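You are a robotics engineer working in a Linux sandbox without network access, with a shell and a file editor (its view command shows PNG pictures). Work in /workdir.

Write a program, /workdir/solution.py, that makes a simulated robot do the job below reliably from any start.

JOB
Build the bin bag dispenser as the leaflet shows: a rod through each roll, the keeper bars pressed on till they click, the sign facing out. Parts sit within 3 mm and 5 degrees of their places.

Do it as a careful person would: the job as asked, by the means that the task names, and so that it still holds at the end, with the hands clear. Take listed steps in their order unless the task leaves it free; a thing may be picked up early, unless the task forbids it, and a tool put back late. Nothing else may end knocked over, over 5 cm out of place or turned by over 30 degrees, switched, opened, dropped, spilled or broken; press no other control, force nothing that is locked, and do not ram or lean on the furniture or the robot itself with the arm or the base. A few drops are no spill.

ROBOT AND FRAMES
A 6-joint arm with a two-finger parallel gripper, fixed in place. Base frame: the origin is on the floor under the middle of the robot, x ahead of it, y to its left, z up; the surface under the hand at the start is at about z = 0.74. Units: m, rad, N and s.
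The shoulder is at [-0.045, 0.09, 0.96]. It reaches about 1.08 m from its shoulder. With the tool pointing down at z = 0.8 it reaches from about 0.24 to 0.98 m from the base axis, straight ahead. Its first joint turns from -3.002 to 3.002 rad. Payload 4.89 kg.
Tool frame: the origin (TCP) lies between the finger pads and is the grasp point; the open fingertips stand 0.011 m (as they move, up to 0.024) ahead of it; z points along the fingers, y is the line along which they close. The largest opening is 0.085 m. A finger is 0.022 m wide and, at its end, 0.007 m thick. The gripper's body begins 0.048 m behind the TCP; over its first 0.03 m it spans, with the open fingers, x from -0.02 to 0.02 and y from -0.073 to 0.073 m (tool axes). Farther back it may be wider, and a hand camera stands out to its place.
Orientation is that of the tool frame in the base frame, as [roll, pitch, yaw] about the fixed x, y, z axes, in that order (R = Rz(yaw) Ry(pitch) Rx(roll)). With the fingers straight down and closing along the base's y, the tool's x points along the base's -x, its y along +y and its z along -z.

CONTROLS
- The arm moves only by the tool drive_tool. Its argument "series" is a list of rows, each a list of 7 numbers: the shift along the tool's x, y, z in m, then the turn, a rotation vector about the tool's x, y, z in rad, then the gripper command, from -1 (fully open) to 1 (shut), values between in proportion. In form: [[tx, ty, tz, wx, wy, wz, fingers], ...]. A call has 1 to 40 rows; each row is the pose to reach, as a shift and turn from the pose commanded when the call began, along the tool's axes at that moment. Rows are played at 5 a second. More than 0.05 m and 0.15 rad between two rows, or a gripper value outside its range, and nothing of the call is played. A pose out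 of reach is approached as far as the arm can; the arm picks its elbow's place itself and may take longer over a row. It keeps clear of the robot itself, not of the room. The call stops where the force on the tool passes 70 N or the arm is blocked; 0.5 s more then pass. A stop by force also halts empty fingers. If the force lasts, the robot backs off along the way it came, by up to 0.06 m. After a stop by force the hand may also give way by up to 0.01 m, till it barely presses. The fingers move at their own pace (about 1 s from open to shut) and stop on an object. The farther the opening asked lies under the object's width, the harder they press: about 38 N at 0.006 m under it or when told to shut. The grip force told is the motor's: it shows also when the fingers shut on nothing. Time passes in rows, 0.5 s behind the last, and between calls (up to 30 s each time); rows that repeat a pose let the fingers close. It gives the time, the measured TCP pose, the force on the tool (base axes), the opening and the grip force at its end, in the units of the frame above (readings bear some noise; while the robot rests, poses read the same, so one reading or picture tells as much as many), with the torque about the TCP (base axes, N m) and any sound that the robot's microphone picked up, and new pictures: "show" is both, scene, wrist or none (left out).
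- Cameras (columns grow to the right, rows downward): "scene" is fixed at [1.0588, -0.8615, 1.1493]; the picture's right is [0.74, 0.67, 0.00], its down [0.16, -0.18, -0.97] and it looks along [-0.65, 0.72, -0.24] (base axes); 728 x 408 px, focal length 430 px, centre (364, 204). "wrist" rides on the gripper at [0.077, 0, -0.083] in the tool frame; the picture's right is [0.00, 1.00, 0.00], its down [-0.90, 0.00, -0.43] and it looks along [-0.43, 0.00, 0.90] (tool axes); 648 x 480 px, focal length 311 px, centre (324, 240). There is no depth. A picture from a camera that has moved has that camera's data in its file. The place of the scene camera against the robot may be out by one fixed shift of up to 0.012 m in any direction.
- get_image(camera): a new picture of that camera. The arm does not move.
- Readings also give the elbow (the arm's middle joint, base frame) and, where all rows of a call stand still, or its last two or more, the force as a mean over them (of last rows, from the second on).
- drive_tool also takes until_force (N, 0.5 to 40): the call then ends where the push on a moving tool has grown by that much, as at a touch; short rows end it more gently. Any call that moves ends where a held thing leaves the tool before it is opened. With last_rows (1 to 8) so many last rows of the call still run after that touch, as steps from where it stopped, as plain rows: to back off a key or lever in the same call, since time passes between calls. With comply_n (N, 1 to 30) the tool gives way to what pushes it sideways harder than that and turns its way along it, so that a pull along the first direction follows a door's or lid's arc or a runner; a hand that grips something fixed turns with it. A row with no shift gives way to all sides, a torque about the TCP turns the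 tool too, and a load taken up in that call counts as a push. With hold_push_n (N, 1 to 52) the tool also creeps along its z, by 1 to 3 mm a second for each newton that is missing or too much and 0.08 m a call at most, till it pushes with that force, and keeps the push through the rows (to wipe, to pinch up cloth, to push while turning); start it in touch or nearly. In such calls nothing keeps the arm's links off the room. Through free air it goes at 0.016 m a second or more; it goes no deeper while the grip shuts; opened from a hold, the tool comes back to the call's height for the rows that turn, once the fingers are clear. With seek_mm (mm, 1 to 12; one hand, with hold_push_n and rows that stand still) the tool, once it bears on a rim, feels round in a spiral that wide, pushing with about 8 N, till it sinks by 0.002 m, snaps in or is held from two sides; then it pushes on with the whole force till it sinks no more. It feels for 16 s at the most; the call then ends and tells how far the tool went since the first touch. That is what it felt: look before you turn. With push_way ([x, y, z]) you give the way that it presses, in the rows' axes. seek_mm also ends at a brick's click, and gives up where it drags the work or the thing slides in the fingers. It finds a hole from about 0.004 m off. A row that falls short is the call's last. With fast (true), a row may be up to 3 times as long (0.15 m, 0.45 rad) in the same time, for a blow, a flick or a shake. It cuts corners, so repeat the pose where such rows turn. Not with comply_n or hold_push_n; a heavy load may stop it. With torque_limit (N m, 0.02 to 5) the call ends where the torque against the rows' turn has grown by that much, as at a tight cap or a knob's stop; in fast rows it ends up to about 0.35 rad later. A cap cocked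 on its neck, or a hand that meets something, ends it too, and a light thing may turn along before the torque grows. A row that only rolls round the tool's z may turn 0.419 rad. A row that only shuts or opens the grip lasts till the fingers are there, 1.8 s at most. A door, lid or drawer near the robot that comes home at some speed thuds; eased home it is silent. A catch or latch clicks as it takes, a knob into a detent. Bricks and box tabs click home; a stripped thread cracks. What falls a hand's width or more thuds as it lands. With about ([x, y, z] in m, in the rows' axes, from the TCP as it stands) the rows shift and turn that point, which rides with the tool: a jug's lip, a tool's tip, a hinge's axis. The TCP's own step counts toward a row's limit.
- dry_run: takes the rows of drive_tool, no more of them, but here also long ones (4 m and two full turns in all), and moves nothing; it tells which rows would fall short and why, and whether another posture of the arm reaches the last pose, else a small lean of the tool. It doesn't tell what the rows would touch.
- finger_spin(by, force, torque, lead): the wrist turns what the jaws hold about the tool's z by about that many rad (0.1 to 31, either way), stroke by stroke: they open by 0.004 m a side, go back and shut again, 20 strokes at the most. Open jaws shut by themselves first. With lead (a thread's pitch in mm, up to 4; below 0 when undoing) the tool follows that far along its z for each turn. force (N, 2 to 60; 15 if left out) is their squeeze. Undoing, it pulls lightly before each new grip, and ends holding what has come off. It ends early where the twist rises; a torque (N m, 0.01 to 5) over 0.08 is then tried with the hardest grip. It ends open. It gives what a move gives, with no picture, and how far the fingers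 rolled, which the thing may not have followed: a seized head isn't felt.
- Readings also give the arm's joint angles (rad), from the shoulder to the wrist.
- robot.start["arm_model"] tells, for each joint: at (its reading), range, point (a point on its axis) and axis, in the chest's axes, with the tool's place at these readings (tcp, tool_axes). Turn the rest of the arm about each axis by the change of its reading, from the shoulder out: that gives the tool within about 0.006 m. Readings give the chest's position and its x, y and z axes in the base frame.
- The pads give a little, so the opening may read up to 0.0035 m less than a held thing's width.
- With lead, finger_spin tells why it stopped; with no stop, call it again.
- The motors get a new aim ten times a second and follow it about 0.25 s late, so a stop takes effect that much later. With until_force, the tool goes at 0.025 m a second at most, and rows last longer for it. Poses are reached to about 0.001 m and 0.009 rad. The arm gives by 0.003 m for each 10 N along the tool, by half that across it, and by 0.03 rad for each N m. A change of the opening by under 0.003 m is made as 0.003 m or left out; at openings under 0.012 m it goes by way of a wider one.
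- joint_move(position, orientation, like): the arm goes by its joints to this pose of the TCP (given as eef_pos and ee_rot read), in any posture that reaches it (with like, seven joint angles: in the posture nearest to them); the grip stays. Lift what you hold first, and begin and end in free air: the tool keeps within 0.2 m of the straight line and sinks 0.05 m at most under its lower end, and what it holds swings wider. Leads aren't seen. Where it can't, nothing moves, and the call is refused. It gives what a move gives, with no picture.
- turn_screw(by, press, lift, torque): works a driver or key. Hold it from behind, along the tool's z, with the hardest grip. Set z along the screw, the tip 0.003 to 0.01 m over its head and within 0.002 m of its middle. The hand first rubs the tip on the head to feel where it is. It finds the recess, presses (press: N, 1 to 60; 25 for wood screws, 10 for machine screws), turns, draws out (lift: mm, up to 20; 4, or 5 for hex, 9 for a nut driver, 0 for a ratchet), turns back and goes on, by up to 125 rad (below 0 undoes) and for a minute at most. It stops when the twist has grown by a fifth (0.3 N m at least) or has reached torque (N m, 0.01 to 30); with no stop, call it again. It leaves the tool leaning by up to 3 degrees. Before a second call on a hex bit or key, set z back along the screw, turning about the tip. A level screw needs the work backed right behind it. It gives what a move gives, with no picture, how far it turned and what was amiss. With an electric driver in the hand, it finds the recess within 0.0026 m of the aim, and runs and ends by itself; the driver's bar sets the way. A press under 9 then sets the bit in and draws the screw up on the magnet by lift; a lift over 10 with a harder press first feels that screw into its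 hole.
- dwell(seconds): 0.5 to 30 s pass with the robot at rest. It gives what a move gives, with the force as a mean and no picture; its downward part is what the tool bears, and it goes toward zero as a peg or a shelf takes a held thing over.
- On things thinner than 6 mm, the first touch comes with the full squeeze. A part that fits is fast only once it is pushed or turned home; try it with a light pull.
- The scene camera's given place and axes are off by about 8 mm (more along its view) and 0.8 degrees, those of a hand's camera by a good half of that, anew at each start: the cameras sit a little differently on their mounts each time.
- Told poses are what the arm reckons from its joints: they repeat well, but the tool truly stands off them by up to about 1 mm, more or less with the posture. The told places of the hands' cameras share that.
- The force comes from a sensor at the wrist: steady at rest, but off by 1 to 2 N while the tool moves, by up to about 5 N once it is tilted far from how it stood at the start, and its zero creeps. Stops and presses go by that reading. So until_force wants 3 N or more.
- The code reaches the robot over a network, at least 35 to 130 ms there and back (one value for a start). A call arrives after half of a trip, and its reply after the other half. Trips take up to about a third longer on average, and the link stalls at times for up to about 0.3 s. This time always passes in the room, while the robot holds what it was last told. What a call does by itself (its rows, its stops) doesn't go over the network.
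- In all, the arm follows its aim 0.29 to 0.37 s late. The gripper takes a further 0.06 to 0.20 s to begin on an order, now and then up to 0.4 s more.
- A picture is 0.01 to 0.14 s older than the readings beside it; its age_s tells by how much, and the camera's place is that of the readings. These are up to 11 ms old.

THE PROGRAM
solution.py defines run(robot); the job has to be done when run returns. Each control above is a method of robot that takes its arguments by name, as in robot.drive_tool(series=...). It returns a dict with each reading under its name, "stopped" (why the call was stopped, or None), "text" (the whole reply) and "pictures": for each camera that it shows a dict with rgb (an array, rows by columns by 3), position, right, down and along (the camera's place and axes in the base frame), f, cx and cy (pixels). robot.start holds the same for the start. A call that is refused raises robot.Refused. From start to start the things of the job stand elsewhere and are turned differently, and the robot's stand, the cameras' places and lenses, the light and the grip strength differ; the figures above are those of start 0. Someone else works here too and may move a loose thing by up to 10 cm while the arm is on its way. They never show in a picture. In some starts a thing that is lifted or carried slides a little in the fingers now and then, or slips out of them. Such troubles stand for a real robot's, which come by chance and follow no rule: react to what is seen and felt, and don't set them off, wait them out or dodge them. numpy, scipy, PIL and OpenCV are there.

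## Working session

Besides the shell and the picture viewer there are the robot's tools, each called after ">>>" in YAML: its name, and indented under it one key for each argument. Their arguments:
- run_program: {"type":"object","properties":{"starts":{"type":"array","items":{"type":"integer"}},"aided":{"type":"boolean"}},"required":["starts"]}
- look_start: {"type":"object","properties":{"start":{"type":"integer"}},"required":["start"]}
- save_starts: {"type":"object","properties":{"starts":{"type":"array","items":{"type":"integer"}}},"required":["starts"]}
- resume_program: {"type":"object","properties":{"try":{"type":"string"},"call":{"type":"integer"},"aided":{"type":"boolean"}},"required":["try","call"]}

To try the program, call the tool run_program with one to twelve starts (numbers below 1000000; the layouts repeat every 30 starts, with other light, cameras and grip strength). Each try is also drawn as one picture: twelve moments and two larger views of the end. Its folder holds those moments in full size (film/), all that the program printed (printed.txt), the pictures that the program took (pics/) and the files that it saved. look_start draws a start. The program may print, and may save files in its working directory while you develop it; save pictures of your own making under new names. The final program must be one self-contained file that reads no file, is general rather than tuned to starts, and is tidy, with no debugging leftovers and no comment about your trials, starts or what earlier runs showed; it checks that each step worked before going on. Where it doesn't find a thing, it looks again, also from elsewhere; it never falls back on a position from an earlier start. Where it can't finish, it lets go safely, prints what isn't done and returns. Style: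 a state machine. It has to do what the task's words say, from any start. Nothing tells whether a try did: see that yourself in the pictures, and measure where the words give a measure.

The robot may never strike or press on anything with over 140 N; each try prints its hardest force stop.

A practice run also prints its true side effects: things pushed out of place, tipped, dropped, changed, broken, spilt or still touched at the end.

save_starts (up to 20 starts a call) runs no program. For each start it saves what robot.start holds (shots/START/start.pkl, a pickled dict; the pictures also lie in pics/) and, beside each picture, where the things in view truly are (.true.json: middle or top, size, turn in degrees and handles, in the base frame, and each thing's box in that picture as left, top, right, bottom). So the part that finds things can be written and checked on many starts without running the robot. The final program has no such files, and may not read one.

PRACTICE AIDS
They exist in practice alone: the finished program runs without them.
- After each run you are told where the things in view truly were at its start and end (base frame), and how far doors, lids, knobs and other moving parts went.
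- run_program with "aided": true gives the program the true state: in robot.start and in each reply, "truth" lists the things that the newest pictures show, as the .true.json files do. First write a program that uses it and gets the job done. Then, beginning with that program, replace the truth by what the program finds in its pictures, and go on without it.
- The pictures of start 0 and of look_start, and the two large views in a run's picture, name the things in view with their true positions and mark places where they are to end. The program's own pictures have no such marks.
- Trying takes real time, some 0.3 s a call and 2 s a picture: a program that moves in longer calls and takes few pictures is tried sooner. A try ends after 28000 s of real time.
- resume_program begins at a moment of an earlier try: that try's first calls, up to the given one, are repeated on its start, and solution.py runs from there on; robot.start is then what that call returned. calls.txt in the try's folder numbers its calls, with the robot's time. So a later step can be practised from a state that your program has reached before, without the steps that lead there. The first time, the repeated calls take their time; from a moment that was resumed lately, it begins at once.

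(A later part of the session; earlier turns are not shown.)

```bash
cd /workdir; sed -n 1,420p src/h_job.py
```

```text
# ---------------------------------------------------------------- the job

class State(Enum):
    SURVEY = "find the parts"
    PLATE = "stand a side plate in its channel"
    LAY = "lay a roll in the rack"
    THREAD = "thread a rod into the roll"
    CENTRE = "push the rod through the roll"
    HANG = "hang the roll in its notches"
    KEEPER = "press a keeper bar on"
    SIGN = "stand the sign in its slot"
    UPEND = "stand a fallen part on its end"
    SHELVE = "put the sign back in the rack"
    INSPECT = "check the dispenser"
    RECOVER = "get clear and look again"
    END = "end"


class Job(Worker):
    """The state machine. Each state does one step, checks it, and returns the state that follows."""

    ATTEMPTS = 7
    NUDGES = (0, 0), (0, 0), (0.0018, 0), (-0.0018, 0), (0, 0.0018), (0, -0.0018)

    def __init__(self, robot):
        super().__init__(robot)
        self.done = set()
        self.surveyed = False
        self.kept = None         # a part that has stayed in the hand through one setback

    def run(self):
        handlers = {State.SURVEY: self.survey, State.PLATE: self.fit_plate, State.LAY: self.lay_roll,
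                    State.THREAD: self.thread_rod, State.CENTRE: self.centre_rod, State.HANG: self.hang_roll,
                    State.KEEPER: self.press_keeper, State.SIGN: self.fit_sign, State.UPEND: self.upend,
                    State.SHELVE: self.shelve, State.INSPECT: self.inspect, State.RECOVER: self.recover}
        visits, state = Counter(), self.next_state()
        while state is not State.END:
            step = state, len(self.done)
            visits[step] += 1
            if visits[step] > self.ATTEMPTS * (2 if state is State.RECOVER else 1):
                break
            try:
                state = handlers[state]()
            except Setback as setback:
                print(f"Setback while trying to {state.value}: {setback}.")
                state = State.RECOVER
        self.finish()

    def next_state(self):
        """The leaflet's first step that is not done."""
        bench = self.bench
        if not self.surveyed:
            return State.SURVEY
        if self.first_open(bench.plates):
            return State.PLATE
        if roll := self.first_open(bench.rolls):
            rod = self.rod_in(roll)
            if rod and abs(rod.local.p[1]) < 0.0015 and not rod.tumbled:
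                return State.HANG
            if roll.carrier is not bench.rack or abs(roll.local.p[1]) > 0.035 and not self.pilot.load:
                return State.LAY
            return State.CENTRE if rod else State.THREAD
        if self.first_open(bench.keepers):
            return State.KEEPER
        return State.INSPECT if bench.sign in self.done else State.SIGN

    def first_open(self, parts):
        return next((part for part in parts if part not in self.done), None)

    def rod_in(self, roll):
        return next((rod for rod in self.bench.rods if rod.carrier is roll and not rod.lost), None)

    # ------------------------------------------------------------ survey

    def survey(self):
        bench, pilot = self.bench, self.pilot
        for azimuths, middle, reach in ((FAN, FAN_MIDDLE, FAN_REACH), (WIDE_FAN, (0.15, 0.0), 1.0)):
            shots = self.scan(azimuths)
            pilot.camera.learn_grey([picture for picture, _ in shots])
            bench.front = front_edge(self.views(shots))
            if bench.find(self.views(shots), bench.base, middle, reach, slack=3.0):
                self.calibrate(shots)
                views = self.views(shots)
                for thing in bench.parts:
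                    if thing.lost or thing is bench.base:
                        bench.find(views, thing, middle, reach)
                bench.calibrate(views, WIDE[1:], View.of_fingers(shots, pilot.camera))
            if not any(thing.lost for thing in bench.parts if thing is not bench.leaflet):
                self.surveyed = True
                return self.next_state()
        raise Setback("not seen: " + ", ".join(thing.name for thing in bench.parts if thing.lost))

    def calibrate(self, shots):
        """Adds pictures of the base from several sides, and finds from them how the camera sits on its mount."""
        bench, pilot, found = self.bench, self.pilot, self.bench.base.pose
        centre = bench.base.centre
        poses = [pilot.aimed_at(centre, distance, heading_of(centre) + swing, lean)
                 for swing, distance, lean in ((1.5, 0.40, 0.0), (0.0, 0.38, 0.25), (-1.5, 0.40, -0.25), (-2.5, 0.42, -0.1))]
        shots += self.shots_from([pose.at_height(max(pose.p[2], TABLE_Z + 0.3)) for pose in poses])
        views = self.views(shots)
        for fingers in (View.of_fingers(shots, pilot.camera), None):
            bench.calibrate(views, (20, 14, 11) + WIDE, fingers)
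            if sum(bench.borne_out([view], bench.base) for view in views[-4:]) >= 3:
                pilot.camera.mask_margin = 3
                return
            pilot.camera.error, bench.base.pose = Pose(), found
        raise Setback("the pictures of the base do not agree")

    # ------------------------------------------------------------ side plates, keeper bars and the sign

    def free_channels(self):
        taken = [np.sign(plate.local.p[0]) for plate in self.bench.plates if plate in self.done]
        return [side * CHANNEL_X for side in BOTH_WAYS if side not in taken]

    def bare_plate(self):
        bench = self.bench
        return next(p for p in bench.plates if not any(k.carrier is p for k in bench.keepers if k in self.done))

    def places(self, part):
        """The (cost, pose) pairs of where a flat part may end."""
        base = self.bench.base.pose
        if part is self.bench.sign:
            return [(0, base @ flat(0, SIGN_SLOT_Y, FLOOR, math.pi / 2))]
        if part in self.bench.plates:
            poses = [base @ flat(x, 0, FLOOR) for x in self.free_channels()]
        else:
            plate = self.bare_plate().pose
            poses = [Pose(plate @ (0, 0, PLATE_H - KEEPER_SKIRT), upright(plate).R)]
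        return [(0, turned_round(pose, way)) for pose, way in product(poses, BOTH_WAYS)]

    def edge_grip(self, part, places):
        """The least trouble with which a flat part goes from its upper edge to one of the places, and that grip."""
        aside, depth = {"side plate": (0.036, 0.022), "keeper bar": (0.036, 0.0115), "sign": (0.0, 0.013)}[part.name]
        top, grips = part.pose @ Pose((0, 0, part.shape.hi[2])), []
        for way, lean, end in product(BOTH_WAYS, np.arange(-4, 5) * 0.15, (-1, 1)[:1 + bool(aside)]):
            pose = straddle(top, end * way * aside, depth - 0.008 * abs(lean), part.width, way, lean)
            cost = 3 * max(abs(lean), math.acos(np.clip(-pose.R[2, 2], -1, 1))) + 3 * (end > 0)
            grips.append((cost, Grip(pose, part.width + 0.016)))
        return self.best_grip(part, grips, lambda in_hand: self.choose_place(in_hand, places, part.width + 0.01, [part])[0])

    def fetch_flat(self, part):
        """Takes a flat part by its upper edge; tells whether it can be had so."""
        if self.pilot.load:
            return abs(part.local.R[1, 0]) > 0.9 and part.local.R[2, 2] < 0
        if part is self.bench.sign:
            if abs(part.pose.R[2, 0]) > 0.4:
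                return False
            self.read_sign()
        elif part in self.bench.keepers and part.tumbled:
            self.read_keeper(part)
        else:
            self.locate(part)
        _, grip = self.edge_grip(part, self.places(part))
        if grip:
            self.take(part, grip)
        return grip is not None

    def insert(self, holder, places, entry, force):
        """Pushes the held part down into or onto its holder, which it enters by `entry`."""
        arm, part = self.arm, self.pilot.load
        opening, heights = self.spanned(part) + 0.01, (entry + 0.1, entry + 0.012)
        tight = part is self.bench.sign and holder is self.bench.base
        for across, along in self.NUDGES:
            place = self.bring(holder, places, opening, heights) @ part.local
            aim = place.moved(across * place.R[:, 0] + along * np.cross(UP, place.R[:, 0]))
            if not tight:
                arm.move(raised(aim @ part.local.inv(), entry + 0.004))
            if not tight or self.hook_in(aim, entry):
                arm.sounds.clear()
                arm.feel(raised(aim @ part.local.inv(), -0.01 - 0.0003 * force), force, 0.0025)
                if self.clicked() or self.is_down(place, entry):
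                    self.let_go(holder, opening, place)
                    return
            arm.move(raised(arm.aim, entry + 0.003), 0.008)
            heights = heights[-1:]
        raise Setback(f"the {part.name} does not go home")

    def hook_in(self, place, entry):
        """Dips a corner of the held sign into its slot, feels for the floor and the slot's end, and lowers the rest.

        Tells whether both were felt, and then takes from them how the sign sits in the fingers.
        """
        arm, sign = self.arm, self.bench.sign
        side = -math.copysign(1, sign.local.R[0, 1])
        corner = Pose((0, side * SIGN_HALF, 0))

        def dipped(inset, height, dip=0.12):
            return place @ corner @ Pose((0, -side * inset, height), turn((-side * dip, 0, 0))) @ (sign.local @ corner).inv()

        def reached():
            return ((place @ corner).inv() @ arm.aim @ sign.local @ corner).p * (1, -side, 1)

        arm.move(dipped(0.008, entry + 0.012))
        if arm.feel(dipped(0.008, -0.006), 4, 0.002) or (floor := reached()[2]) > 0.8 * entry:
            return False
        arm.move(dipped(0.008, floor + 0.002), rest=0)
        if arm.feel(dipped(-0.008, floor + 0.002), 3.5, 0.0008):
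            return False
        end = reached()[1] - 0.0006
        arm.feel(dipped(end, floor + 0.002, 0), 8, 0.0015)
        sign.local = dipped(end, floor, 0).inv() @ place
        return True

    def is_down(self, place, entry):
        """Tells whether the held part has sunk to its place, both by the hand's height and as it is seen."""
        part = self.pilot.load
        view = self.pilot.look()
        middle = (part.centre - place @ part.shape.middle)[2]
        self.measure_load(view)
        return middle < 0.36 * entry and (part.pose @ part.shape.corners - place @ part.shape.corners)[:, 2].max() < 0.55 * entry

    def clicked(self):
        return any(word in sound for sound in self.arm.sounds for word in ("snap", "click"))

    def seated(self, part):
        """Looks at a flat part on the base from the side, and tells whether all of it is in the nearest of its places."""
        bench = self.bench
        face = self.near_face(part) if part in bench.plates else -part.pose.R[:, 0]
        view, before = self.locate(part, heading_of(-face), 0.3, face), part.local
        fit([view], bench.scene, [Freedom(part, SUNK, Pose(part.centre, part.pose.R))], WIDE)
        if part.local.p[2] < FLOOR - 0.001:
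            part.local = before
        corners = part.pose @ part.shape.corners
        off, place = min(((np.abs(corners - place @ part.shape.corners).max(), place) for _, place in self.places(part)),
                         key=lambda entry: entry[0])
        if off < 0.0035 and bench.borne_out([view], part):
            part.pose = place
            self.done.add(part)
        return part in self.done

    def fit_plate(self):
        base, plate = self.bench.base, self.first_open(self.bench.plates)
        if plate.carrier is not base or not self.seated(plate):
            if not self.fetch_flat(plate):
                return State.UPEND
            self.insert(base, lambda: self.places(plate), CHANNEL_TOP - FLOOR, 14)
        return self.next_state()

    def press_keeper(self):
        keeper, plate = self.first_open(self.bench.keepers), self.bare_plate()
        if not self.pilot.load:
            self.locate(plate, self.bench.base.pose.yaw + math.pi / 2)
        if not self.fetch_flat(keeper):
            return State.UPEND
        self.insert(plate, lambda: self.places(keeper), KEEPER_SKIRT, 30)
        for along in (0, 0.07, -0.07):
            if not self.clicked():
                self.push_down(keeper, along, 35)
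        if not self.clicked():
            raise Setback("the keeper bar did not click")
        self.done.add(keeper)
        return self.next_state()

    def read_keeper(self, keeper):
        """Locates a keeper bar that has tumbled and finds its groove; if none shows, it lies on it."""
        def merit(pose):
            keeper.pose = pose
            return max(0.2 * pose.R[2, 2], *(view.groove(keeper, self.bench.scene) for view in views))

        across = upright(keeper.pose)
        views = [self.locate(keeper, across.yaw, 0.26, way * across.R[:, 0]) for way in BOTH_WAYS]
        keeper.pose = max([keeper.flipped(0, quarter * math.pi / 2, 0) for quarter in range(4)], key=merit)
        keeper.tumbled = False

    def push_down(self, part, along, force):
        """Presses on the top of a part with the shut fingertips."""
        top = part.pose @ Pose((0, 0, part.shape.hi[2]))
        _, pose = cheapest([(0, straddle(top, along, 0, 0, way)) for way in BOTH_WAYS],
                           lambda pose: self.pilot.trouble([pose, raised(pose, 0.03)], 0, [part]))
        if pose is None:
            raise Setback(f"there is no room to press on the {part.name}")
        self.pilot.travel(self.above(pose, 0.03), 0.0)
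        self.arm.move(raised(pose, 0.012))
        self.arm.feel(raised(pose, -0.006 - 0.0003 * force), force, 0.0025)
        self.withdraw()

    def fit_sign(self):
        base, sign = self.bench.base, self.bench.sign
        if sign.carrier is base and sign.tumbled:
            self.read_sign()
        if sign.carrier is not base or not self.seated(sign):
            if not self.fetch_flat(sign):
                return State.SHELVE if sign.on_end and not self.pilot.load else State.UPEND
            self.insert(base, lambda: self.places(sign), SIGN_SLOT_TOP - FLOOR, 12)
        return self.next_state()

    def read_sign(self):
        """Locates the sign and makes sure on which of its faces, and which way up, its print is."""
        sign = self.bench.sign
        for _ in range(2):
            view = self.locate(sign, heading_of(sign.pose.R[:, 0]), 0.3, -sign.pose.R[:, 0])
            for _ in range(2):
                if view.blue_field(sign, self.bench.scene) > 0.08:
                    sign.tumbled = False
                    return
                sign.pose = sign.flipped(math.pi, 0, 0)
            sign.pose = sign.flipped(0, 0, math.pi)
        raise Setback("the print on the sign cannot be made out")

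    # ------------------------------------------------------------ flat parts that have fallen over

    @staticmethod
    def end_grips(part):
        """Leaning grips towards an end of a flat part, across whichever of its faces the fingers can get at."""
        grips = []
        for quarter, way, lean, aside, bite in product(range(4), BOTH_WAYS, (0.6, 0.45, 0.3, -0.6), (0.036, 0.054),
                                                       (0.014, 0.009, 0.0052, 0.004, 0.0032)):
            frame = tilted(Pose(part.centre, part.pose.R), quarter * math.pi / 2)
            width, height = 2 * part.shape.half[[2, 0] if quarter % 2 else [0, 2]]
            pose = straddle(frame @ Pose((0, 0, height / 2 - bite + 0.0115 * math.sin(abs(lean)))),
                            -np.sign(lean) * way * aside, 0, width, way, lean)
            cost = 2 * abs(lean - 0.55) + 20 * aside + 1500 * max(0, 0.006 - bite) - 100 * bite + 3 * (1 - frame.R[2, 2])
            grips.append((cost, Grip(pose, width + 0.013)))
        return grips

    def stands(self, part):
        """Where a flat part can stand on its end and then be taken by its upper edge.

        Returns the holder, how far the part enters it, and (cost, pose on the holder) pairs.
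        """
        bench, before, stands = self.bench, part.local, []
        onward = self.shelves() if part is bench.sign else self.places(part)
        if part in bench.plates:
            holder, slots, floor, top = bench.base, self.free_channels(), FLOOR, CHANNEL_TOP
        else:
            holder, floor, top = bench.rack, RACK_FLOOR, RIB_TOP
            slots = (-RACK_PITCH, 0) if part is bench.sign else (-RACK_PITCH / 2,)
        for x, yaw, way in product(slots, np.arange(0, 4, 1 if part in bench.keepers else 2) * math.pi / 2, BOTH_WAYS):
            stand = flat(x, 0, floor + part.shape.hi[1], yaw) @ Pose(R=turn((way * math.pi / 2, 0, 0)))
            stand, troubles = stand @ Pose(-part.shape.middle), []
            part.pose = holder.pose @ stand
            for _ in range(1 + (part is bench.sign)):
                troubles.append(min(self.edge_grip(part, onward)[0], 30))
                part.pose = part.flipped(0, math.pi, 0)
            stands.append((sum(troubles), stand))
        part.local = before
        return holder, top - floor, stands

    def upend(self):
        """Stands a flat part on its end, where the fingers can change their grip for one on its upper edge."""
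        bench = self.bench
        part = self.first_open([*bench.plates, *bench.keepers, bench.sign])
        holder, entry, stands = self.stands(part)

        def places():
            return [(cost, holder.pose @ stand) for cost, stand in stands]

        def onward(in_hand):
            return self.choose_place(in_hand, places(), part.width_along(in_hand.R[1]) + 0.01, [part])[0]

        if not self.pilot.load:
            self.take(part, self.choose_grip(part, self.end_grips(part), onward))
        self.insert(holder, places, entry, 10 if part in bench.plates else 5)
        part.put_on(bench.astray)
        return self.next_state()

    def shelves(self):
        return [(0, turned_round(self.bench.rack.pose @ flat(x, 0, RACK_FLOOR), way))
                for x, way in product((-RACK_PITCH, 0), BOTH_WAYS)]

    def shelve(self):
        """Turns the sign from its end onto its lower edge, as its slot has no room for a hand that leans."""
        bench, sign = self.bench, self.bench.sign
        _, grip = self.edge_grip(sign, self.shelves())
        if grip is None:
            return State.UPEND
        self.take(sign, grip)
        self.insert(bench.rack, self.shelves, RIB_TOP - RACK_FLOOR, 5)
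        sign.put_on(bench.astray)
        return self.next_state()

    # ------------------------------------------------------------ rolls and rods

    def roll_grips(self, roll, opening, depth):
        """Slanting grips near the top of a standing roll, or grips from above on a lying one."""
        if not roll.on_end:
            return [(3 * abs(lean) + 3 * abs(tilt),
                     Grip(straddle(upright(roll.pose), 0, depth, roll.width, way, lean, tilt), opening))
                    for way, lean, tilt in product(BOTH_WAYS, (0, 0.2, -0.2, 0.4, -0.4), (0, 0.35, -0.35))]
        frame = Pose(roll.centre, STANDING.R)
        return [(3 * abs(lean - 0.72) + 0.3 * (way < 0) + 40 * (0.032 - below),
                 Grip(straddle(frame, below - ROLL_HALF, 0.014, roll.width, way, way * lean, tilt), opening))
                for way, lean, below, tilt in product(BOTH_WAYS, (0.6, 0.72, 0.85, 1.0), (0.032, 0.022),
                                                      np.radians(np.arange(0, 360, 10)))]

    @staticmethod
    def towards_hand(in_hand):
        """A round part's pose in the hand, turned about its own axis so that its z axis is on the hand's side."""
        return upright(in_hand, -UP)

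    def fetch_roll(self, roll, places, openings, depth):
        """Takes a roll with a grip that suits the places; `openings` are those for taking it and for letting go."""
        @lru_cache(None)
        def onward(key):
            in_hand = Pose(key[:3], np.reshape(key[3:], (3, 3)))
            return self.choose_place(in_hand, places(), openings[1], self.bench.group(roll))[0]

        def key_of(in_hand):
            pose = self.towards_hand(in_hand)
            return tuple(np.r_[pose.p, pose.R.ravel()].round(3) + 0.0)

        self.take(roll, self.choose_grip(roll, self.roll_grips(roll, openings[0], depth), lambda p: onward(key_of(p))))

    def lay_roll(self):
        bench, arm, roll = self.bench, self.arm, self.first_open(self.bench.rolls)

        def cradled(shift):
            return bench.rack.pose @ flat(-RACK_PITCH / 2, shift, CRADLE_Z)

        def places():
            return [(2 * abs(tilt) + costs[shift], turned_round(tilted(cradled(shift), tilt), way))
                    for way, tilt, shift in product(BOTH_WAYS, (0, 0.25, -0.25, 0.5, -0.5), costs)]

        costs = {shift: 30 * abs(shift) + min(self.choose_lean(roll, cradled(shift))[0], 20) for shift in (0, 0.02, -0.02)}
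        if not self.pilot.load:
            self.locate(roll, distance=0.4)
            self.fetch_roll(roll, places, (0.07, 0.062), 0.012)
        roll.local = self.towards_hand(roll.local)
```

```bash
cd /workdir; sed -n 420,640p src/h_job.py
```

```text
        roll.local = self.towards_hand(roll.local)
        goal = self.bring(bench.rack, places, 0.062, (0.14,))
        self.pilot.travel(self.above(goal, 0.035))
        arm.feel(raised(goal, -0.008), 4.5)
        self.pilot.track()
        lying = bench.rack.pose.inv() @ roll.pose
        self.let_go(bench.rack, 0.062, turned_round(cradled(lying.p[1]), lying.R[1, 1]))
        self.locate(roll)
        return self.next_state()

    def choose_stroke(self, lying, in_hand, ignore):
        """The side and tilt from which the held rod goes best into a roll that is lying at this pose.

        Returns the trouble and a frame in the roll's mouth whose y axis points into the bore.
        """
        def trouble(mouth):
            poses = [mouth @ Pose((0, depth - ROD_HALF, 0)) @ in_hand.inv() for depth in (-0.02, 0.06, 0.11, 0.135)]
            return self.pilot.trouble(poses + [raised(poses[0], 0.04), raised(poses[-1], 0.03)], 0.02, ignore)

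        mouths = [(1.5 * abs(tilt), tilted(turned_round(upright(lying), way), tilt) @ Pose((0, -ROLL_HALF, 0)))
                  for way, tilt in product(BOTH_WAYS, np.radians(np.arange(-50, 51, 10)))]
        return cheapest(mouths, trouble)

    def choose_lean(self, roll, lying):
        """The trouble of threading such a roll, and how the hand leans along the rod then, to see the bore."""
        return min((self.choose_stroke(lying, straddle(Pose(), -0.036, 0.008, 2 * ROD_R, 1, lean).inv(), self.bench.group(roll))[0]
                    + 5 * (0.52 - lean), lean) for lean in (0.52, 0.44))

    def fetch_rod(self, roll):
        bench = self.bench
        rods = [rod for rod in bench.rods if rod.known and not rod.threaded]
        rods.sort(key=lambda rod: rod.carrier is not bench.astray)
        if not rods:
            raise Setback("there is no rod to be had")
        self.locate(bench.root(rods[0]))
        _, lean = self.choose_lean(roll, roll.pose)

        def trouble(choice):
            rod, grip = choice
            return self.pilot.trouble([raised(grip.pose, height) for height in (0, 0.03, HOVER)], grip.opening, [rod])

        choices = [(2 * abs(tilt) + 250 * (0.01 - depth) + 6 * (depth < 0.004),
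                    (rod, Grip(straddle(upright(rod.pose), -way * 0.036, depth, rod.width, way, lean, tilt), 0.022)))
                   for rod, way, depth, tilt in product(rods, BOTH_WAYS, (0.01, 0.008, 0.006, 0.004, 0.002),
                                                        (0, 0.12, -0.12, 0.35, -0.35, 0.6, -0.6))
                   if bench.root(rod) is bench.root(rods[0])]
        _, choice = cheapest(choices, trouble)
        if choice is None:
            raise Setback("there is no room to take a rod")
        self.take(*choice)

    def thread_rod(self):
        bench, arm, roll = self.bench, self.arm, self.first_open(self.bench.rolls)
        if not self.pilot.load:
            self.fetch_rod(roll)
        rod = self.pilot.load
        rod.local = self.towards_hand(turned_round(rod.local, -rod.local.R[0, 1]))
        self.locate(roll)
        _, mouth = self.choose_stroke(roll.pose, rod.local, [roll, rod])
        if mouth is None:
            raise Setback("there is no room to thread the rod")

        def inside(depth):
            return mouth @ Pose((0, depth - ROD_HALF, 0)) @ rod.local.inv()

        self.pilot.travel(inside(-0.02))
        for depth in (-0.014, -0.008):
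            arm.move(inside(depth))
            view = self.look()
            self.measure_load(view)
        if evidence([view], bench.scene, roll).colour < 0.4:
            raise Setback(f"the {roll.name} is not in front of the rod")
        arm.move(inside(-0.005))
        rod.berths[1:] = [(roll, roll.pose.inv() @ upright(Pose(roll.centre, mouth.R)) @ Pose((0, 0, -ROLL_SAG)))]
        for depth in (0.025, 0.06):
            if not arm.feel(inside(depth), 6) or self.pushed_along(roll, (depth - 0.004) * mouth.R[:, 1]):
                arm.move(inside(-0.02), 0.01)
                raise Setback("the rod missed the bore")
        goal = inside(0.135)
        arm.feel(goal, 8)
        rod.put_on(roll, upright(mouth).moved(arm.aim.p - goal.p) @ Pose((0, 0.135 - ROD_HALF, -ROLL_SAG)))
        rod.tumbled = False
        arm.grip(0.022)
        self.withdraw()
        return self.next_state()

    def pushed_along(self, roll, shift):
        """Tells whether a new view shows the roll shifted by so much, rather than where it was."""
        pushed = self.pilot.look().favour(roll, self.bench.scene, roll.pose.moved(shift)) > 0.7
        roll.pose = roll.pose.moved(pushed * shift)
        return pushed

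    def centre_rod(self):
        """Pushes the rod to the middle of its roll; from both ends if it is not known how far it sticks out."""
        roll = self.first_open(self.bench.rolls)
        rod = self.rod_in(roll)
        first = math.copysign(1, rod.local.p[1])
        for side in (first, -first)[:1 + rod.tumbled]:
            self.locate(roll)
            self.push_rod(roll, rod, side)
        rod.tumbled = False
        return self.next_state()

    def push_rod(self, roll, rod, side):
        """Pushes an end of the rod with the edge of the shut fingers, till it is where a centred rod would end."""
        arm, pilot = self.arm, self.pilot

        def centred():
            return upright(turned_round(roll.pose, side)) @ Pose((0, 0, -ROLL_SAG))

        def touching(offset, way, tilt):
            return straddle(centred(), ROD_HALF + FINGER_HALF + offset, 0.01, 0, way, 0, tilt)

        def trouble(stroke):
            start = touching(*stroke)
            return pilot.trouble([start, raised(start, 0.04), touching(0, *stroke[1:])], 0, [rod])

        out, margins = max(side * rod.local.p[1], 0), (0.06, 0.04, 0.025, 0.012)[0 if rod.tumbled else 2:]
        _, stroke = cheapest([(2 * abs(tilt) + (way < 0) - 100 * margin, (out + margin, way, tilt))
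                              for margin, way, tilt in product(margins, BOTH_WAYS, (0, 0.3, -0.3, 0.6, -0.6))], trouble)
        if stroke is None:
            raise Setback("there is no room to push the rod")
        pilot.travel(self.above(touching(*stroke), 0.04), 0.0)
        if not arm.feel(touching(*stroke), 4):
            rod.pose, rod.tumbled = centred() @ Pose((0, stroke[0], 0)), True
            raise Setback("the rod sticks out farther than was thought")
        free = arm.feel(touching(0, *stroke[1:]), 8)
        finger = arm.pose.p
        arm.move(arm.aim.moved(0.008 * centred().R[:, 1]), rest=0)
        self.withdraw()
        self.locate(roll)
        rod.pose = centred() @ Pose((0, (centred().inv() @ finger)[1] - ROD_HALF - FINGER_HALF, 0))
        if not free:
            raise Setback(f"the rod does not slide through the {roll.name}")

    def hang_roll(self):
        bench, arm, roll = self.bench, self.arm, self.first_open(self.bench.rolls)
        rod, notch = self.rod_in(roll), NOTCH_PITCH * (1 - bench.rolls.index(roll))

        def places():
            middle, lead = bench.base.pose @ flat(0, notch, ROD_Z, math.pi / 2), Pose((0, -rod.local.p[1] / 2, 0))
            return [(0, turned_round(middle, way) @ lead) for way in BOTH_WAYS]

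        if not self.pilot.load:
            self.locate(roll)
            self.fetch_roll(roll, places, (0.062, 0.058), 0.009)
        roll.local, rod.pose = self.towards_hand(roll.local), rod.pose
        clear = FLOOR + PLATE_H + ROD_R + ROLL_SAG - ROD_Z
        goal = self.bring(bench.base, places, 0.058, (clear + 0.1, clear + 0.04))
        arm.move(raised(goal, clear + 0.005))
        if not arm.feel(raised(goal, 0.001), 5):
            raise Setback("the rod does not go into its notches")
        if arm.feel(raised(goal, -ROLL_SAG - 0.008), 4, 0.002):
            bench.lose(rod)
            raise Setback(f"there is no rod in the {roll.name}")
        place, offset = goal @ roll.local, rod.local.p[1]
        self.let_go(bench.base, 0.058, place.moved(-UP * ROLL_SAG))
        rod.pose = place @ Pose((0, offset, 0))
        self.locate(roll, place.yaw if abs(wrap(place.yaw - heading_of(place.p))) < 2 else place.yaw + math.pi)
        if abs(roll.local.p[0]) < 0.0017:
            self.done.add(roll)
        return self.next_state()

    # ------------------------------------------------------------ checking, recovering and ending

    def inspect(self):
        bench = self.bench
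        views = [self.locate(bench.base, bench.base.pose.yaw + swing) for swing in (math.pi / 2, 0)]
        for part in list(self.done):
            if evidence(views, bench.scene, part, slack=2.0).sides < 0.45:
                self.done.discard(part)
        return State.END

    def recover(self):
        """Draws the hand back, sets down a part that it cannot go on with, and looks for what is lost."""
        bench, arm, load = self.bench, self.arm, self.pilot.load
        if load and not self.holds(load):
            self.pilot.track()
            bench.lose(load)
        if not self.pilot.load and arm.asked == 0:
            arm.grip(min(arm.opening + 0.01, Arm.FULL_OPENING))
        if arm.pose.p[2] < TABLE_Z + 0.18:
            self.withdraw()
        if self.pilot.load and (load is self.kept or not bench.confirm_held(self.pilot.look(), load)):
            self.put_back()
        self.kept = self.pilot.load
        for thing in bench.parts if self.surveyed else ():
            if thing.lost and thing is not bench.leaflet:
                self.seek(thing)
        return self.next_state()

    def finish(self):
        """Leaves the hand empty, open and high up, and says what is not done."""
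        bench, pilot = self.bench, self.pilot
        try:
            if pilot.load and self.holds(pilot.load):
                self.put_back()
            pilot.travel(pilot.kinematics.drawn_in(self.arm.aim.at_height(TABLE_Z + 0.35)), Arm.FULL_OPENING)
        except Setback as setback:
            print(f"The hand is not clear: {setback}.")
        missing = [part.name for part in (*bench.plates, *bench.rolls, *bench.keepers, bench.sign) if part not in self.done]
        print("Not done: " + ", ".join(missing) + "." if missing else "The dispenser is built.")


def run(robot):
    Job(robot).run()
```

```bash
cd /workdir; cat src/f_pilot.py src/g_worker.py
```

```text
# ---------------------------------------------------------------- getting about

def straddle(frame, along, depth, width, way, lean=0.0, tilt=0.0):
    """A tool pose across a long part, the fingertips `depth` past a point of the frame's y axis.

    The hand faces along `way` times that axis, leans along it and tilts about it.
    """
    R = frame.R @ turn((0, tilt, 0)) @ hand_axes(way * math.pi / 2, lean)
    return Pose(frame @ (0, along, 0) + R[:, 2] * (depth - tips_ahead(width)), R)


def raised(pose, height):
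    """The pose drawn back upwards, in the plane between the fingers."""
    closing = pose.R[:, 1]
    return pose.moved(height * unit(UP - closing * closing[2]))


def cheapest(options, trouble):
    """Of (cost, choice) pairs, the least sum of cost and trouble, with its choice."""
    best = math.inf, None
    for cost, choice in sorted(options, key=lambda option: option[0]):
        if cost >= best[0]:
            break
        best = min(best, (cost + trouble(choice), choice), key=lambda option: option[0])
    return best


class Pilot:
    """Chooses and drives ways for the hand that keep it, and what it holds, clear of the known things."""

    CRUISE = 0.185       # on long ways nothing hangs lower than this over the table

    def __init__(self, robot, bench):
        self.arm, self.bench, self.kinematics = Arm(robot), bench, Kinematics(robot.start)
        self.camera = Camera(self.arm.picture(), self.arm.pose)
        self.mishaps = []
        self.track()

    def track(self, pose=None):
        """Puts the model of the hand where the hand is, or at a pose that is being weighed."""
        self.bench.hand.pose = pose or self.arm.pose

    def look(self):
        view = View(self.arm.picture(), self.arm.opening, self.camera)
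        self.arm.pose = view.told @ self.camera.mount.inv()
        self.track()
        return view

    def room(self, pose, opening, limit, ignore=(), floor=0.0):
        """The clearance of the arm, the hand and its load at this pose, as far as it is under `limit`."""
        hand, radius = self.bench.hand, self.kinematics.LINK_RADIUS
        hand.shape = hand_shape(round(opening * 1000))
        self.track(pose)
        scene = [p for p in self.bench.scene if p not in ignore]
        moving, links = [hand] + [p for p in scene if p.goes_with(hand)], self.kinematics.links(pose)
        corners = np.vstack([p.pose @ p.shape.corners for p in moving])
        lowest = min(links[:, 2].min() - radius, corners[:, 2].min())
        farthest = max(self.bench.inwards(links).max() + radius, self.bench.inwards(corners).max())
        room = min(limit, lowest - self.bench.table.pose.p[2] - floor, TABLE_DEPTH - farthest)
        for thing in scene:
            if room > -0.002 and thing not in moving:
                give = ROLL_SAG if thing.round and thing.carrier is self.bench.base else 0.0     # a hung roll swings
                room = min(room, thing.shape.gap(thing.pose.inv() @ links, room + radius) - radius,
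                           *(p.gap(thing, room) + give for p in moving))
        self.track()
        return room

    def trouble(self, poses, opening, ignore=()):
        """How awkward these poses are: 0 where they are roomy and easy to reach, infinite where they cannot be."""
        spare = min(self.kinematics.spare(pose) for pose in poses)
        room = 0.008
        for pose in poses:
            if spare < 0 or (room := self.room(pose, opening, room, ignore)) < -0.001:
                return math.inf
        return 2 * max(0.0, 1 - spare / 0.025) + 5 * (1 - room / 0.008) ** 2 + 4 * self.warnings(poses)

    def warnings(self, poses):
        """How often the hand has met something unforeseen on its way to poses like these."""
        return sum(any(np.less(distances(pose, mishap), (0.04, 0.2)).all() for pose in poses) for mishap in self.mishaps)

    def route(self, goal, opening):
        """Poses along the first clear way to the goal: the direct one if it is near, else up, across and down."""
        here, kin = self.arm.aim, self.kinematics
        spare = min(0.0, kin.spare(here), kin.spare(goal)) - 0.004
        rises = [None] * int(distances(here, goal)[0] < 0.2) + [0.2, 0.24, 0.29, 0.35, 0.42]
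        for margin, rise in product((0.01, 0.002), rises):
            tight = [min(margin, self.room(pose, opening, 0.02) - 0.002) for pose in (here, goal)]
            if rise is None:
                legs = [(kin.sweep(here, goal), min(tight), 0.0)]
            else:
                tops = [max(p.p[2], TABLE_Z + rise) for p in (here, goal)]
                up, down = ([kin.drawn_in(p.at_height(z)) for z in (min(p.p[2] + 0.05, top), top)]
                            for p, top in zip((here, goal), tops))
                legs = [(straight(here, up[0]), tight[0], 0.0), (straight(*up), tight[0], 0.0),
                        (kin.sweep(up[1], down[1]), margin + 0.002, self.CRUISE - 0.012),
                        (straight(down[1], down[0]), tight[1], 0.0), (straight(down[0], goal), tight[1], 0.0)]
            if all(kin.spare(pose) > spare and self.room(pose, opening, need, floor=floor) >= need - 1e-9
                   for way, need, floor in legs for pose in steps(way, 0.02)):
                return [pose for way, _, _ in legs if sum(distances(way(0), way(1))) > 1e-4 for pose in steps(way)]
        return None

    def travel(self, goal, opening=None):
        """Goes to a pose in free air, changing the opening of an empty hand on the way."""
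        if opening is not None:
            self.arm.asked = opening
        route = self.route(goal, max(self.arm.opening, self.arm.asked))
        if route is None:
            raise Setback("there is no clear way for the hand")
        if not self.arm.follow(route or [goal]):
            self.mishaps.append(goal)
            raise Setback("the arm was held up on its way")
        self.track()

    def aimed_at(self, point, distance, heading, lean):
        """The tool pose that shows the point in the part of the picture that the fingers leave free."""
        R = hand_axes(heading, lean)
        eye = point - distance * R @ self.camera.mount.R @ unit((0, -0.3, 1))
        return Pose(eye - R @ self.camera.mount.p, R)

    def ring(self, point, distance):
        """Up to four poses that show a point from different sides."""
        def clear(pose):
            return self.kinematics.spare(pose) > 0.005 and self.room(pose, Arm.FULL_OPENING, 0.03) > 0.025

        poses = []
        for swing in (-1.5, 0.0, 1.5, math.pi):
            slants = ((heading_of(point) + swing, 0.35), (heading_of(point) + swing + math.pi, -0.65),
                      (heading_of(point) + swing, 0.1), (heading_of(point) + swing + math.pi, -0.4))
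            choices = (self.kinematics.drawn_in(self.aimed_at(point, distance, *slant)) for slant in slants)
            poses.append(next(filter(clear, choices), None))
        return [pose for pose in poses if pose]

    def viewpoints(self, part, distance, heading, side=None):
        """Poses from which the part can be seen, the best first.

        `heading` is the way to face if possible, and `side` a direction from the part in which the eye should be.
        """
        opening = self.arm.opening if self.load else Arm.FULL_OPENING
        clear, ranked = self.camera.beside_hand(opening), []
        points = part.pose @ part.shape.probes[::max(1, len(part.shape.probes) // 60)]
        slants = [(1, lean) for lean in (-0.75, -0.15, 0.05, 0.25, 0.45)]
        if side is not None:
            slants += product((1, 0.75), (-1.0, -0.55, 0.7))
        for swing, (share, lean) in product(np.radians(np.arange(-180, 180, 30)), slants):
            pose = self.aimed_at(part.centre, share * distance, heading + swing, lean)
            eye = pose @ self.camera.mount @ self.camera.error
            if self.kinematics.spare(pose) < 0.01 or self.room(pose, opening, 0.03) < 0.025:
                continue
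            lengths = np.linalg.norm(points - eye.p, axis=1)
            self.track(pose)
            hidden = cast([p for p in self.bench.scene if not p.goes_with(part)], eye.p,
                          (points - eye.p) / lengths[:, None])[0] < lengths - 0.02
            self.track()
            seen = View.sample(clear, self.camera.project(eye.inv() @ points)[0][None])[0] * ~hidden
            merit = 4 * seen.mean() - 0.4 * abs(swing) - abs(lean + 0.1) + share - 4 * self.warnings([pose])
            if side is not None:
                merit += 10 * min(0.5, unit(eye.p - part.centre) @ side)
            ranked.append((merit, heading + swing, pose))
        chosen = []
        for _, facing, pose in sorted(ranked, key=lambda entry: -entry[0]):
            if all(abs(wrap(facing - other)) > 1.0 for other, _ in chosen):
                chosen.append((facing, pose))
        return [pose for _, pose in chosen]

    def tour(self, poses):
        """Goes to each of the poses to which there is a way, an empty hand wide open, and yields there."""
        for pose in poses:
            if self.route(pose, self.arm.opening if self.load else Arm.FULL_OPENING) is not None:
                self.travel(pose, None if self.load else Arm.FULL_OPENING)
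                yield pose

    @property
    def load(self):
        return next((part for part in self.bench.parts if part.carrier is self.bench.hand), None)

    @property
    def heading(self):
        return heading_of(-self.arm.pose.R[:, 0])


# ---------------------------------------------------------------- handling parts

Grip = namedtuple("Grip", "pose opening")

HOVER = 0.06
FAN, WIDE_FAN = (5, 30, 55, 80), (-70, -45, -20, 5, 30, 55, 80, 105, 130)
FAN_MIDDLE, FAN_REACH = (0.42, 0.45), 0.62


def near(a, b):
    return np.linalg.norm(a.p - b.p) < 0.008 and abs(a.R[:, 1] @ b.R[:, 1]) > 0.998


class Worker:
    """Finds, takes, carries and lets go of parts."""

    def __init__(self, robot):
        self.bench = Bench()
        self.pilot = Pilot(robot, self.bench)
        self.arm = self.pilot.arm

    # ------------------------------------------------------------ looking

    def scan(self, azimuths):
        """Pictures of the table from two rings of places round the robot."""
        poses = [Pose(level(azimuth) * radius + UP * (TABLE_Z + rise), hand_axes(azimuth, lean))
                 for way, radius, rise, lean in ((1, 0.54, 0.45, -0.15), (-1, 0.74, 0.42, 0.3))
                 for azimuth in np.radians(azimuths[::way])]
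        return self.shots_from(poses)

    def shots_from(self, poses):
        return [(self.arm.picture(), self.arm.opening) for _ in self.pilot.tour(map(self.pilot.kinematics.drawn_in, poses))]

    def views(self, shots):
        return [View(picture, opening, self.pilot.camera) for picture, opening in shots]

    def seek(self, thing):
        """Looks for a lost thing round its last place, then all over the table."""
        find = self.bench.find_again if thing.width else self.bench.find
        centre = thing.centre
        for distance, reach in ((0.4, 0.22), (0.52, 0.4)):
            views = [self.pilot.look() for _ in self.pilot.tour(self.pilot.ring(centre, distance))]
            if len(views) > 1 and find(views, thing, centre, reach):
                return
        find(self.views(self.scan(FAN)), thing, FAN_MIDDLE, FAN_REACH)

    def look(self):
        """A new view; gives up the step if it shows that something on the table has been moved."""
        view = self.pilot.look()
        gone = self.bench.gone(view)
        for thing in gone:
            self.bench.lose(thing)
        if gone:
            raise Setback("no longer in its place: " + ", ".join(thing.name for thing in gone))
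        return view

    def locate(self, part, heading=None, distance=0.34, side=None):
        """Looks at a part from above and takes its place from the view, which it returns."""
        bench = self.bench
        if not part.known:
            raise Setback(f"the {part.name} has not been found")
        if side is None and part.on_end and not part.round:
            side = self.near_face(part)
        chain = dict.fromkeys([bench.root(part), part])
        missing, facing = None, heading_of(part.centre) if heading is None else heading
        for _ in islice(self.pilot.tour(self.pilot.viewpoints(part, distance, facing, side)), 2):
            view = self.look()
            missing = next((p for p in chain if not bench.confirm([view], p)), None)
            if missing is None:
                return view
        if missing is None:
            raise Setback(f"there is no way to look at the {part.name}")
        bench.lose(missing)
        raise Setback(f"the {missing.name} is not where it was")

    def near_face(self, part):
        """The normal of the face that a flat part turns to the robot."""
        return part.pose.R[:, 0] * math.copysign(1, (vec(0.3, 0.3, 1.0) - part.centre) @ part.pose.R[:, 0])

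    # ------------------------------------------------------------ taking

    def best_grip(self, part, grips, onward):
        """The grip that is easiest both to take and, by `onward(part in hand)`, to go on with, after its trouble."""
        def trouble(grip):
            in_hand, group = grip.pose.inv() @ part.pose, self.bench.group(part)
            own = self.pilot.trouble([raised(grip.pose, height) for height in (0, 0.015, 0.03)], grip.opening, group)
            if own < math.inf:
                own = max(own, self.pilot.trouble([grip.pose], part.width_along(in_hand.R[1]), group))
            return own + onward(in_hand) if own < math.inf else own

        return cheapest([(cost, grip) for cost, grip in grips if grip.pose.R[2, 2] < -0.25], trouble)

    def choose_grip(self, part, grips, onward):
        _, grip = self.best_grip(part, grips, onward)
        if grip is None:
            raise Setback(f"there is no room to take the {part.name}")
        return grip

    def above(self, pose, height):
        return self.pilot.kinematics.drawn_in(raised(pose, height))

    def hover(self, part, grip):
        """Brings the open hand over a part, and makes sure that the part has not been moved meanwhile."""
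        bench, located = self.bench, part.pose
        for second_try in (False, True):
            self.pilot.travel(self.above(grip.pose, HOVER), grip.opening)
            view = self.look()
            root = bench.root(part)
            sharp = bench.confirm([view], root) if root in bench.rods else bench.confirm_as_one(view, root)
            seen = evidence([view], bench.scene, part, slack=4.0)
            if seen.colour > 0.5 and (second_try or sharp and seen.sides > 0.4) and near(part.pose, located):
                return
            self.locate(part)
            if not near(part.pose, located):
                break
        raise Setback(f"the {part.name} is not under the hand")

    def grasp(self, part, grip):
        """Comes down on a part that has been located and shuts the fingers on it."""
        arm, on_part = self.arm, part.pose.inv() @ grip.pose
        self.hover(part, grip)
        goal = grip.pose.moved((part.pose @ on_part).p - grip.pose.p) if part.round else part.pose @ on_part
        arm.move(raised(goal, 0.03))
        if not arm.feel(goal, 7):
            self.pilot.mishaps.append(goal)
            raise Setback(f"the fingers met something on the way down to the {part.name}")
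        arm.grip(0.0)
        self.pilot.track()
        if not self.holds(part):
            raise Setback(f"the fingers did not shut on the {part.name}")

    def take(self, part, grip):
        self.grasp(part, grip)
        part.berths = [(part.carrier, part.local)]
        part.put_on(self.bench.hand)
        part.local = self.squared(part)
        self.withdraw()
        self.measure_load(self.pilot.look())

    @staticmethod
    def squared(part):
        """The pose of a part in the hand once the pads have lined it up between them."""
        R, middle = part.local.R, part.shape.middle
        grip_point = vec(middle[0], part.local.inv().p[1], middle[2])
        for axis in [1] if part.round else np.argsort(np.abs(R[1]))[:2]:
            R = turn(np.cross(R[:, axis], unit(R[:, axis] * (1, 0, 1)))) @ R
        return Pose((part.local @ grip_point) * (1, 0, 1) - R @ grip_point, R)

    def spanned(self, part):
        """The width of a part between the pads."""
        return part.width_along(self.bench.hand.pose.R[:, 1] @ part.pose.R)

    def holds(self, part):
        return -0.0036 < self.arm.opening - self.spanned(part) < 0.003

    def measure_load(self, view):
        """Takes from the view how the held part sits in the fingers."""
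        part = self.pilot.load
        if not self.holds(part):
            raise Setback(f"the {part.name} has slipped out")
        if not self.bench.confirm_held(view, part):
            raise Setback(f"the {part.name} sits askew in the fingers")

    # ------------------------------------------------------------ putting down

    def choose_place(self, in_hand, places, opening, ignore):
        """Of (cost, pose) pairs for a held part, the one that is easiest for the hand, with its trouble."""
        def trouble(place):
            tool = place @ in_hand.inv()
            return self.pilot.trouble([tool, raised(tool, 0.015), raised(tool, 0.035)], opening, ignore)

        return cheapest(places, trouble)

    def bring(self, holder, places, opening, heights):
        """Brings the held part over its place on the holder, looking at both from each of the heights.

        `places` gives the (cost, pose) pairs to choose from. Returns the tool pose that puts the part there.
        """
        bench, part, root = self.bench, self.pilot.load, self.bench.root(holder)
        for _ in range(3):
            _, place = self.choose_place(part.local, places(), opening, bench.group(part))
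            if place is None or not holder.known:
                raise Setback(f"there is no room to put the {part.name} down")
            on_holder = holder.pose.inv() @ place
            part.berths[1:] = [(holder, on_holder)]
            for height in heights:
                self.pilot.travel(self.above(holder.pose @ on_holder @ part.local.inv(), height))
                view, before = self.pilot.look(), holder.centre
                self.measure_load(view)
                if not bench.confirm_as_one(view, root) or np.linalg.norm(holder.centre - before) > 0.01:
                    self.locate(root)
                    break
            else:
                return holder.pose @ on_holder @ part.local.inv()
        raise Setback(f"the {holder.name} cannot be made out under the {part.name}")

    def let_go(self, carrier, opening, pose=None):
        """Opens the fingers and draws them clear; the part is then on the carrier."""
        self.pilot.track()
        self.pilot.load.put_on(carrier, pose)
        self.arm.grip(opening)
        self.withdraw()

    def withdraw(self):
        here = self.arm.aim
        self.arm.move(raised(here, 0.03), 0.012, rest=0)
        self.arm.move(self.above(here, HOVER))
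        self.pilot.track()

    def put_back(self):
        """Sets the held part down by feel where it was taken from; where it then lies has to be seen."""
        part = self.pilot.load
        (carrier, local), opening = part.berths[0], self.spanned(part) + 0.01
        tilts = np.radians(np.arange(0, 360, 15)) if part.round else [0]
        places = [(0, tilted(carrier.pose @ local, tilt)) for tilt in tilts]
        _, place = self.choose_place(part.local, places, opening, self.bench.group(part))
        goal = (place or carrier.pose @ local) @ part.local.inv()
        self.pilot.travel(self.above(goal, 0.05))
        self.arm.feel(raised(goal, -0.004), 5)
        self.let_go(carrier, opening, carrier.pose @ local)
        self.bench.lose(part)
```

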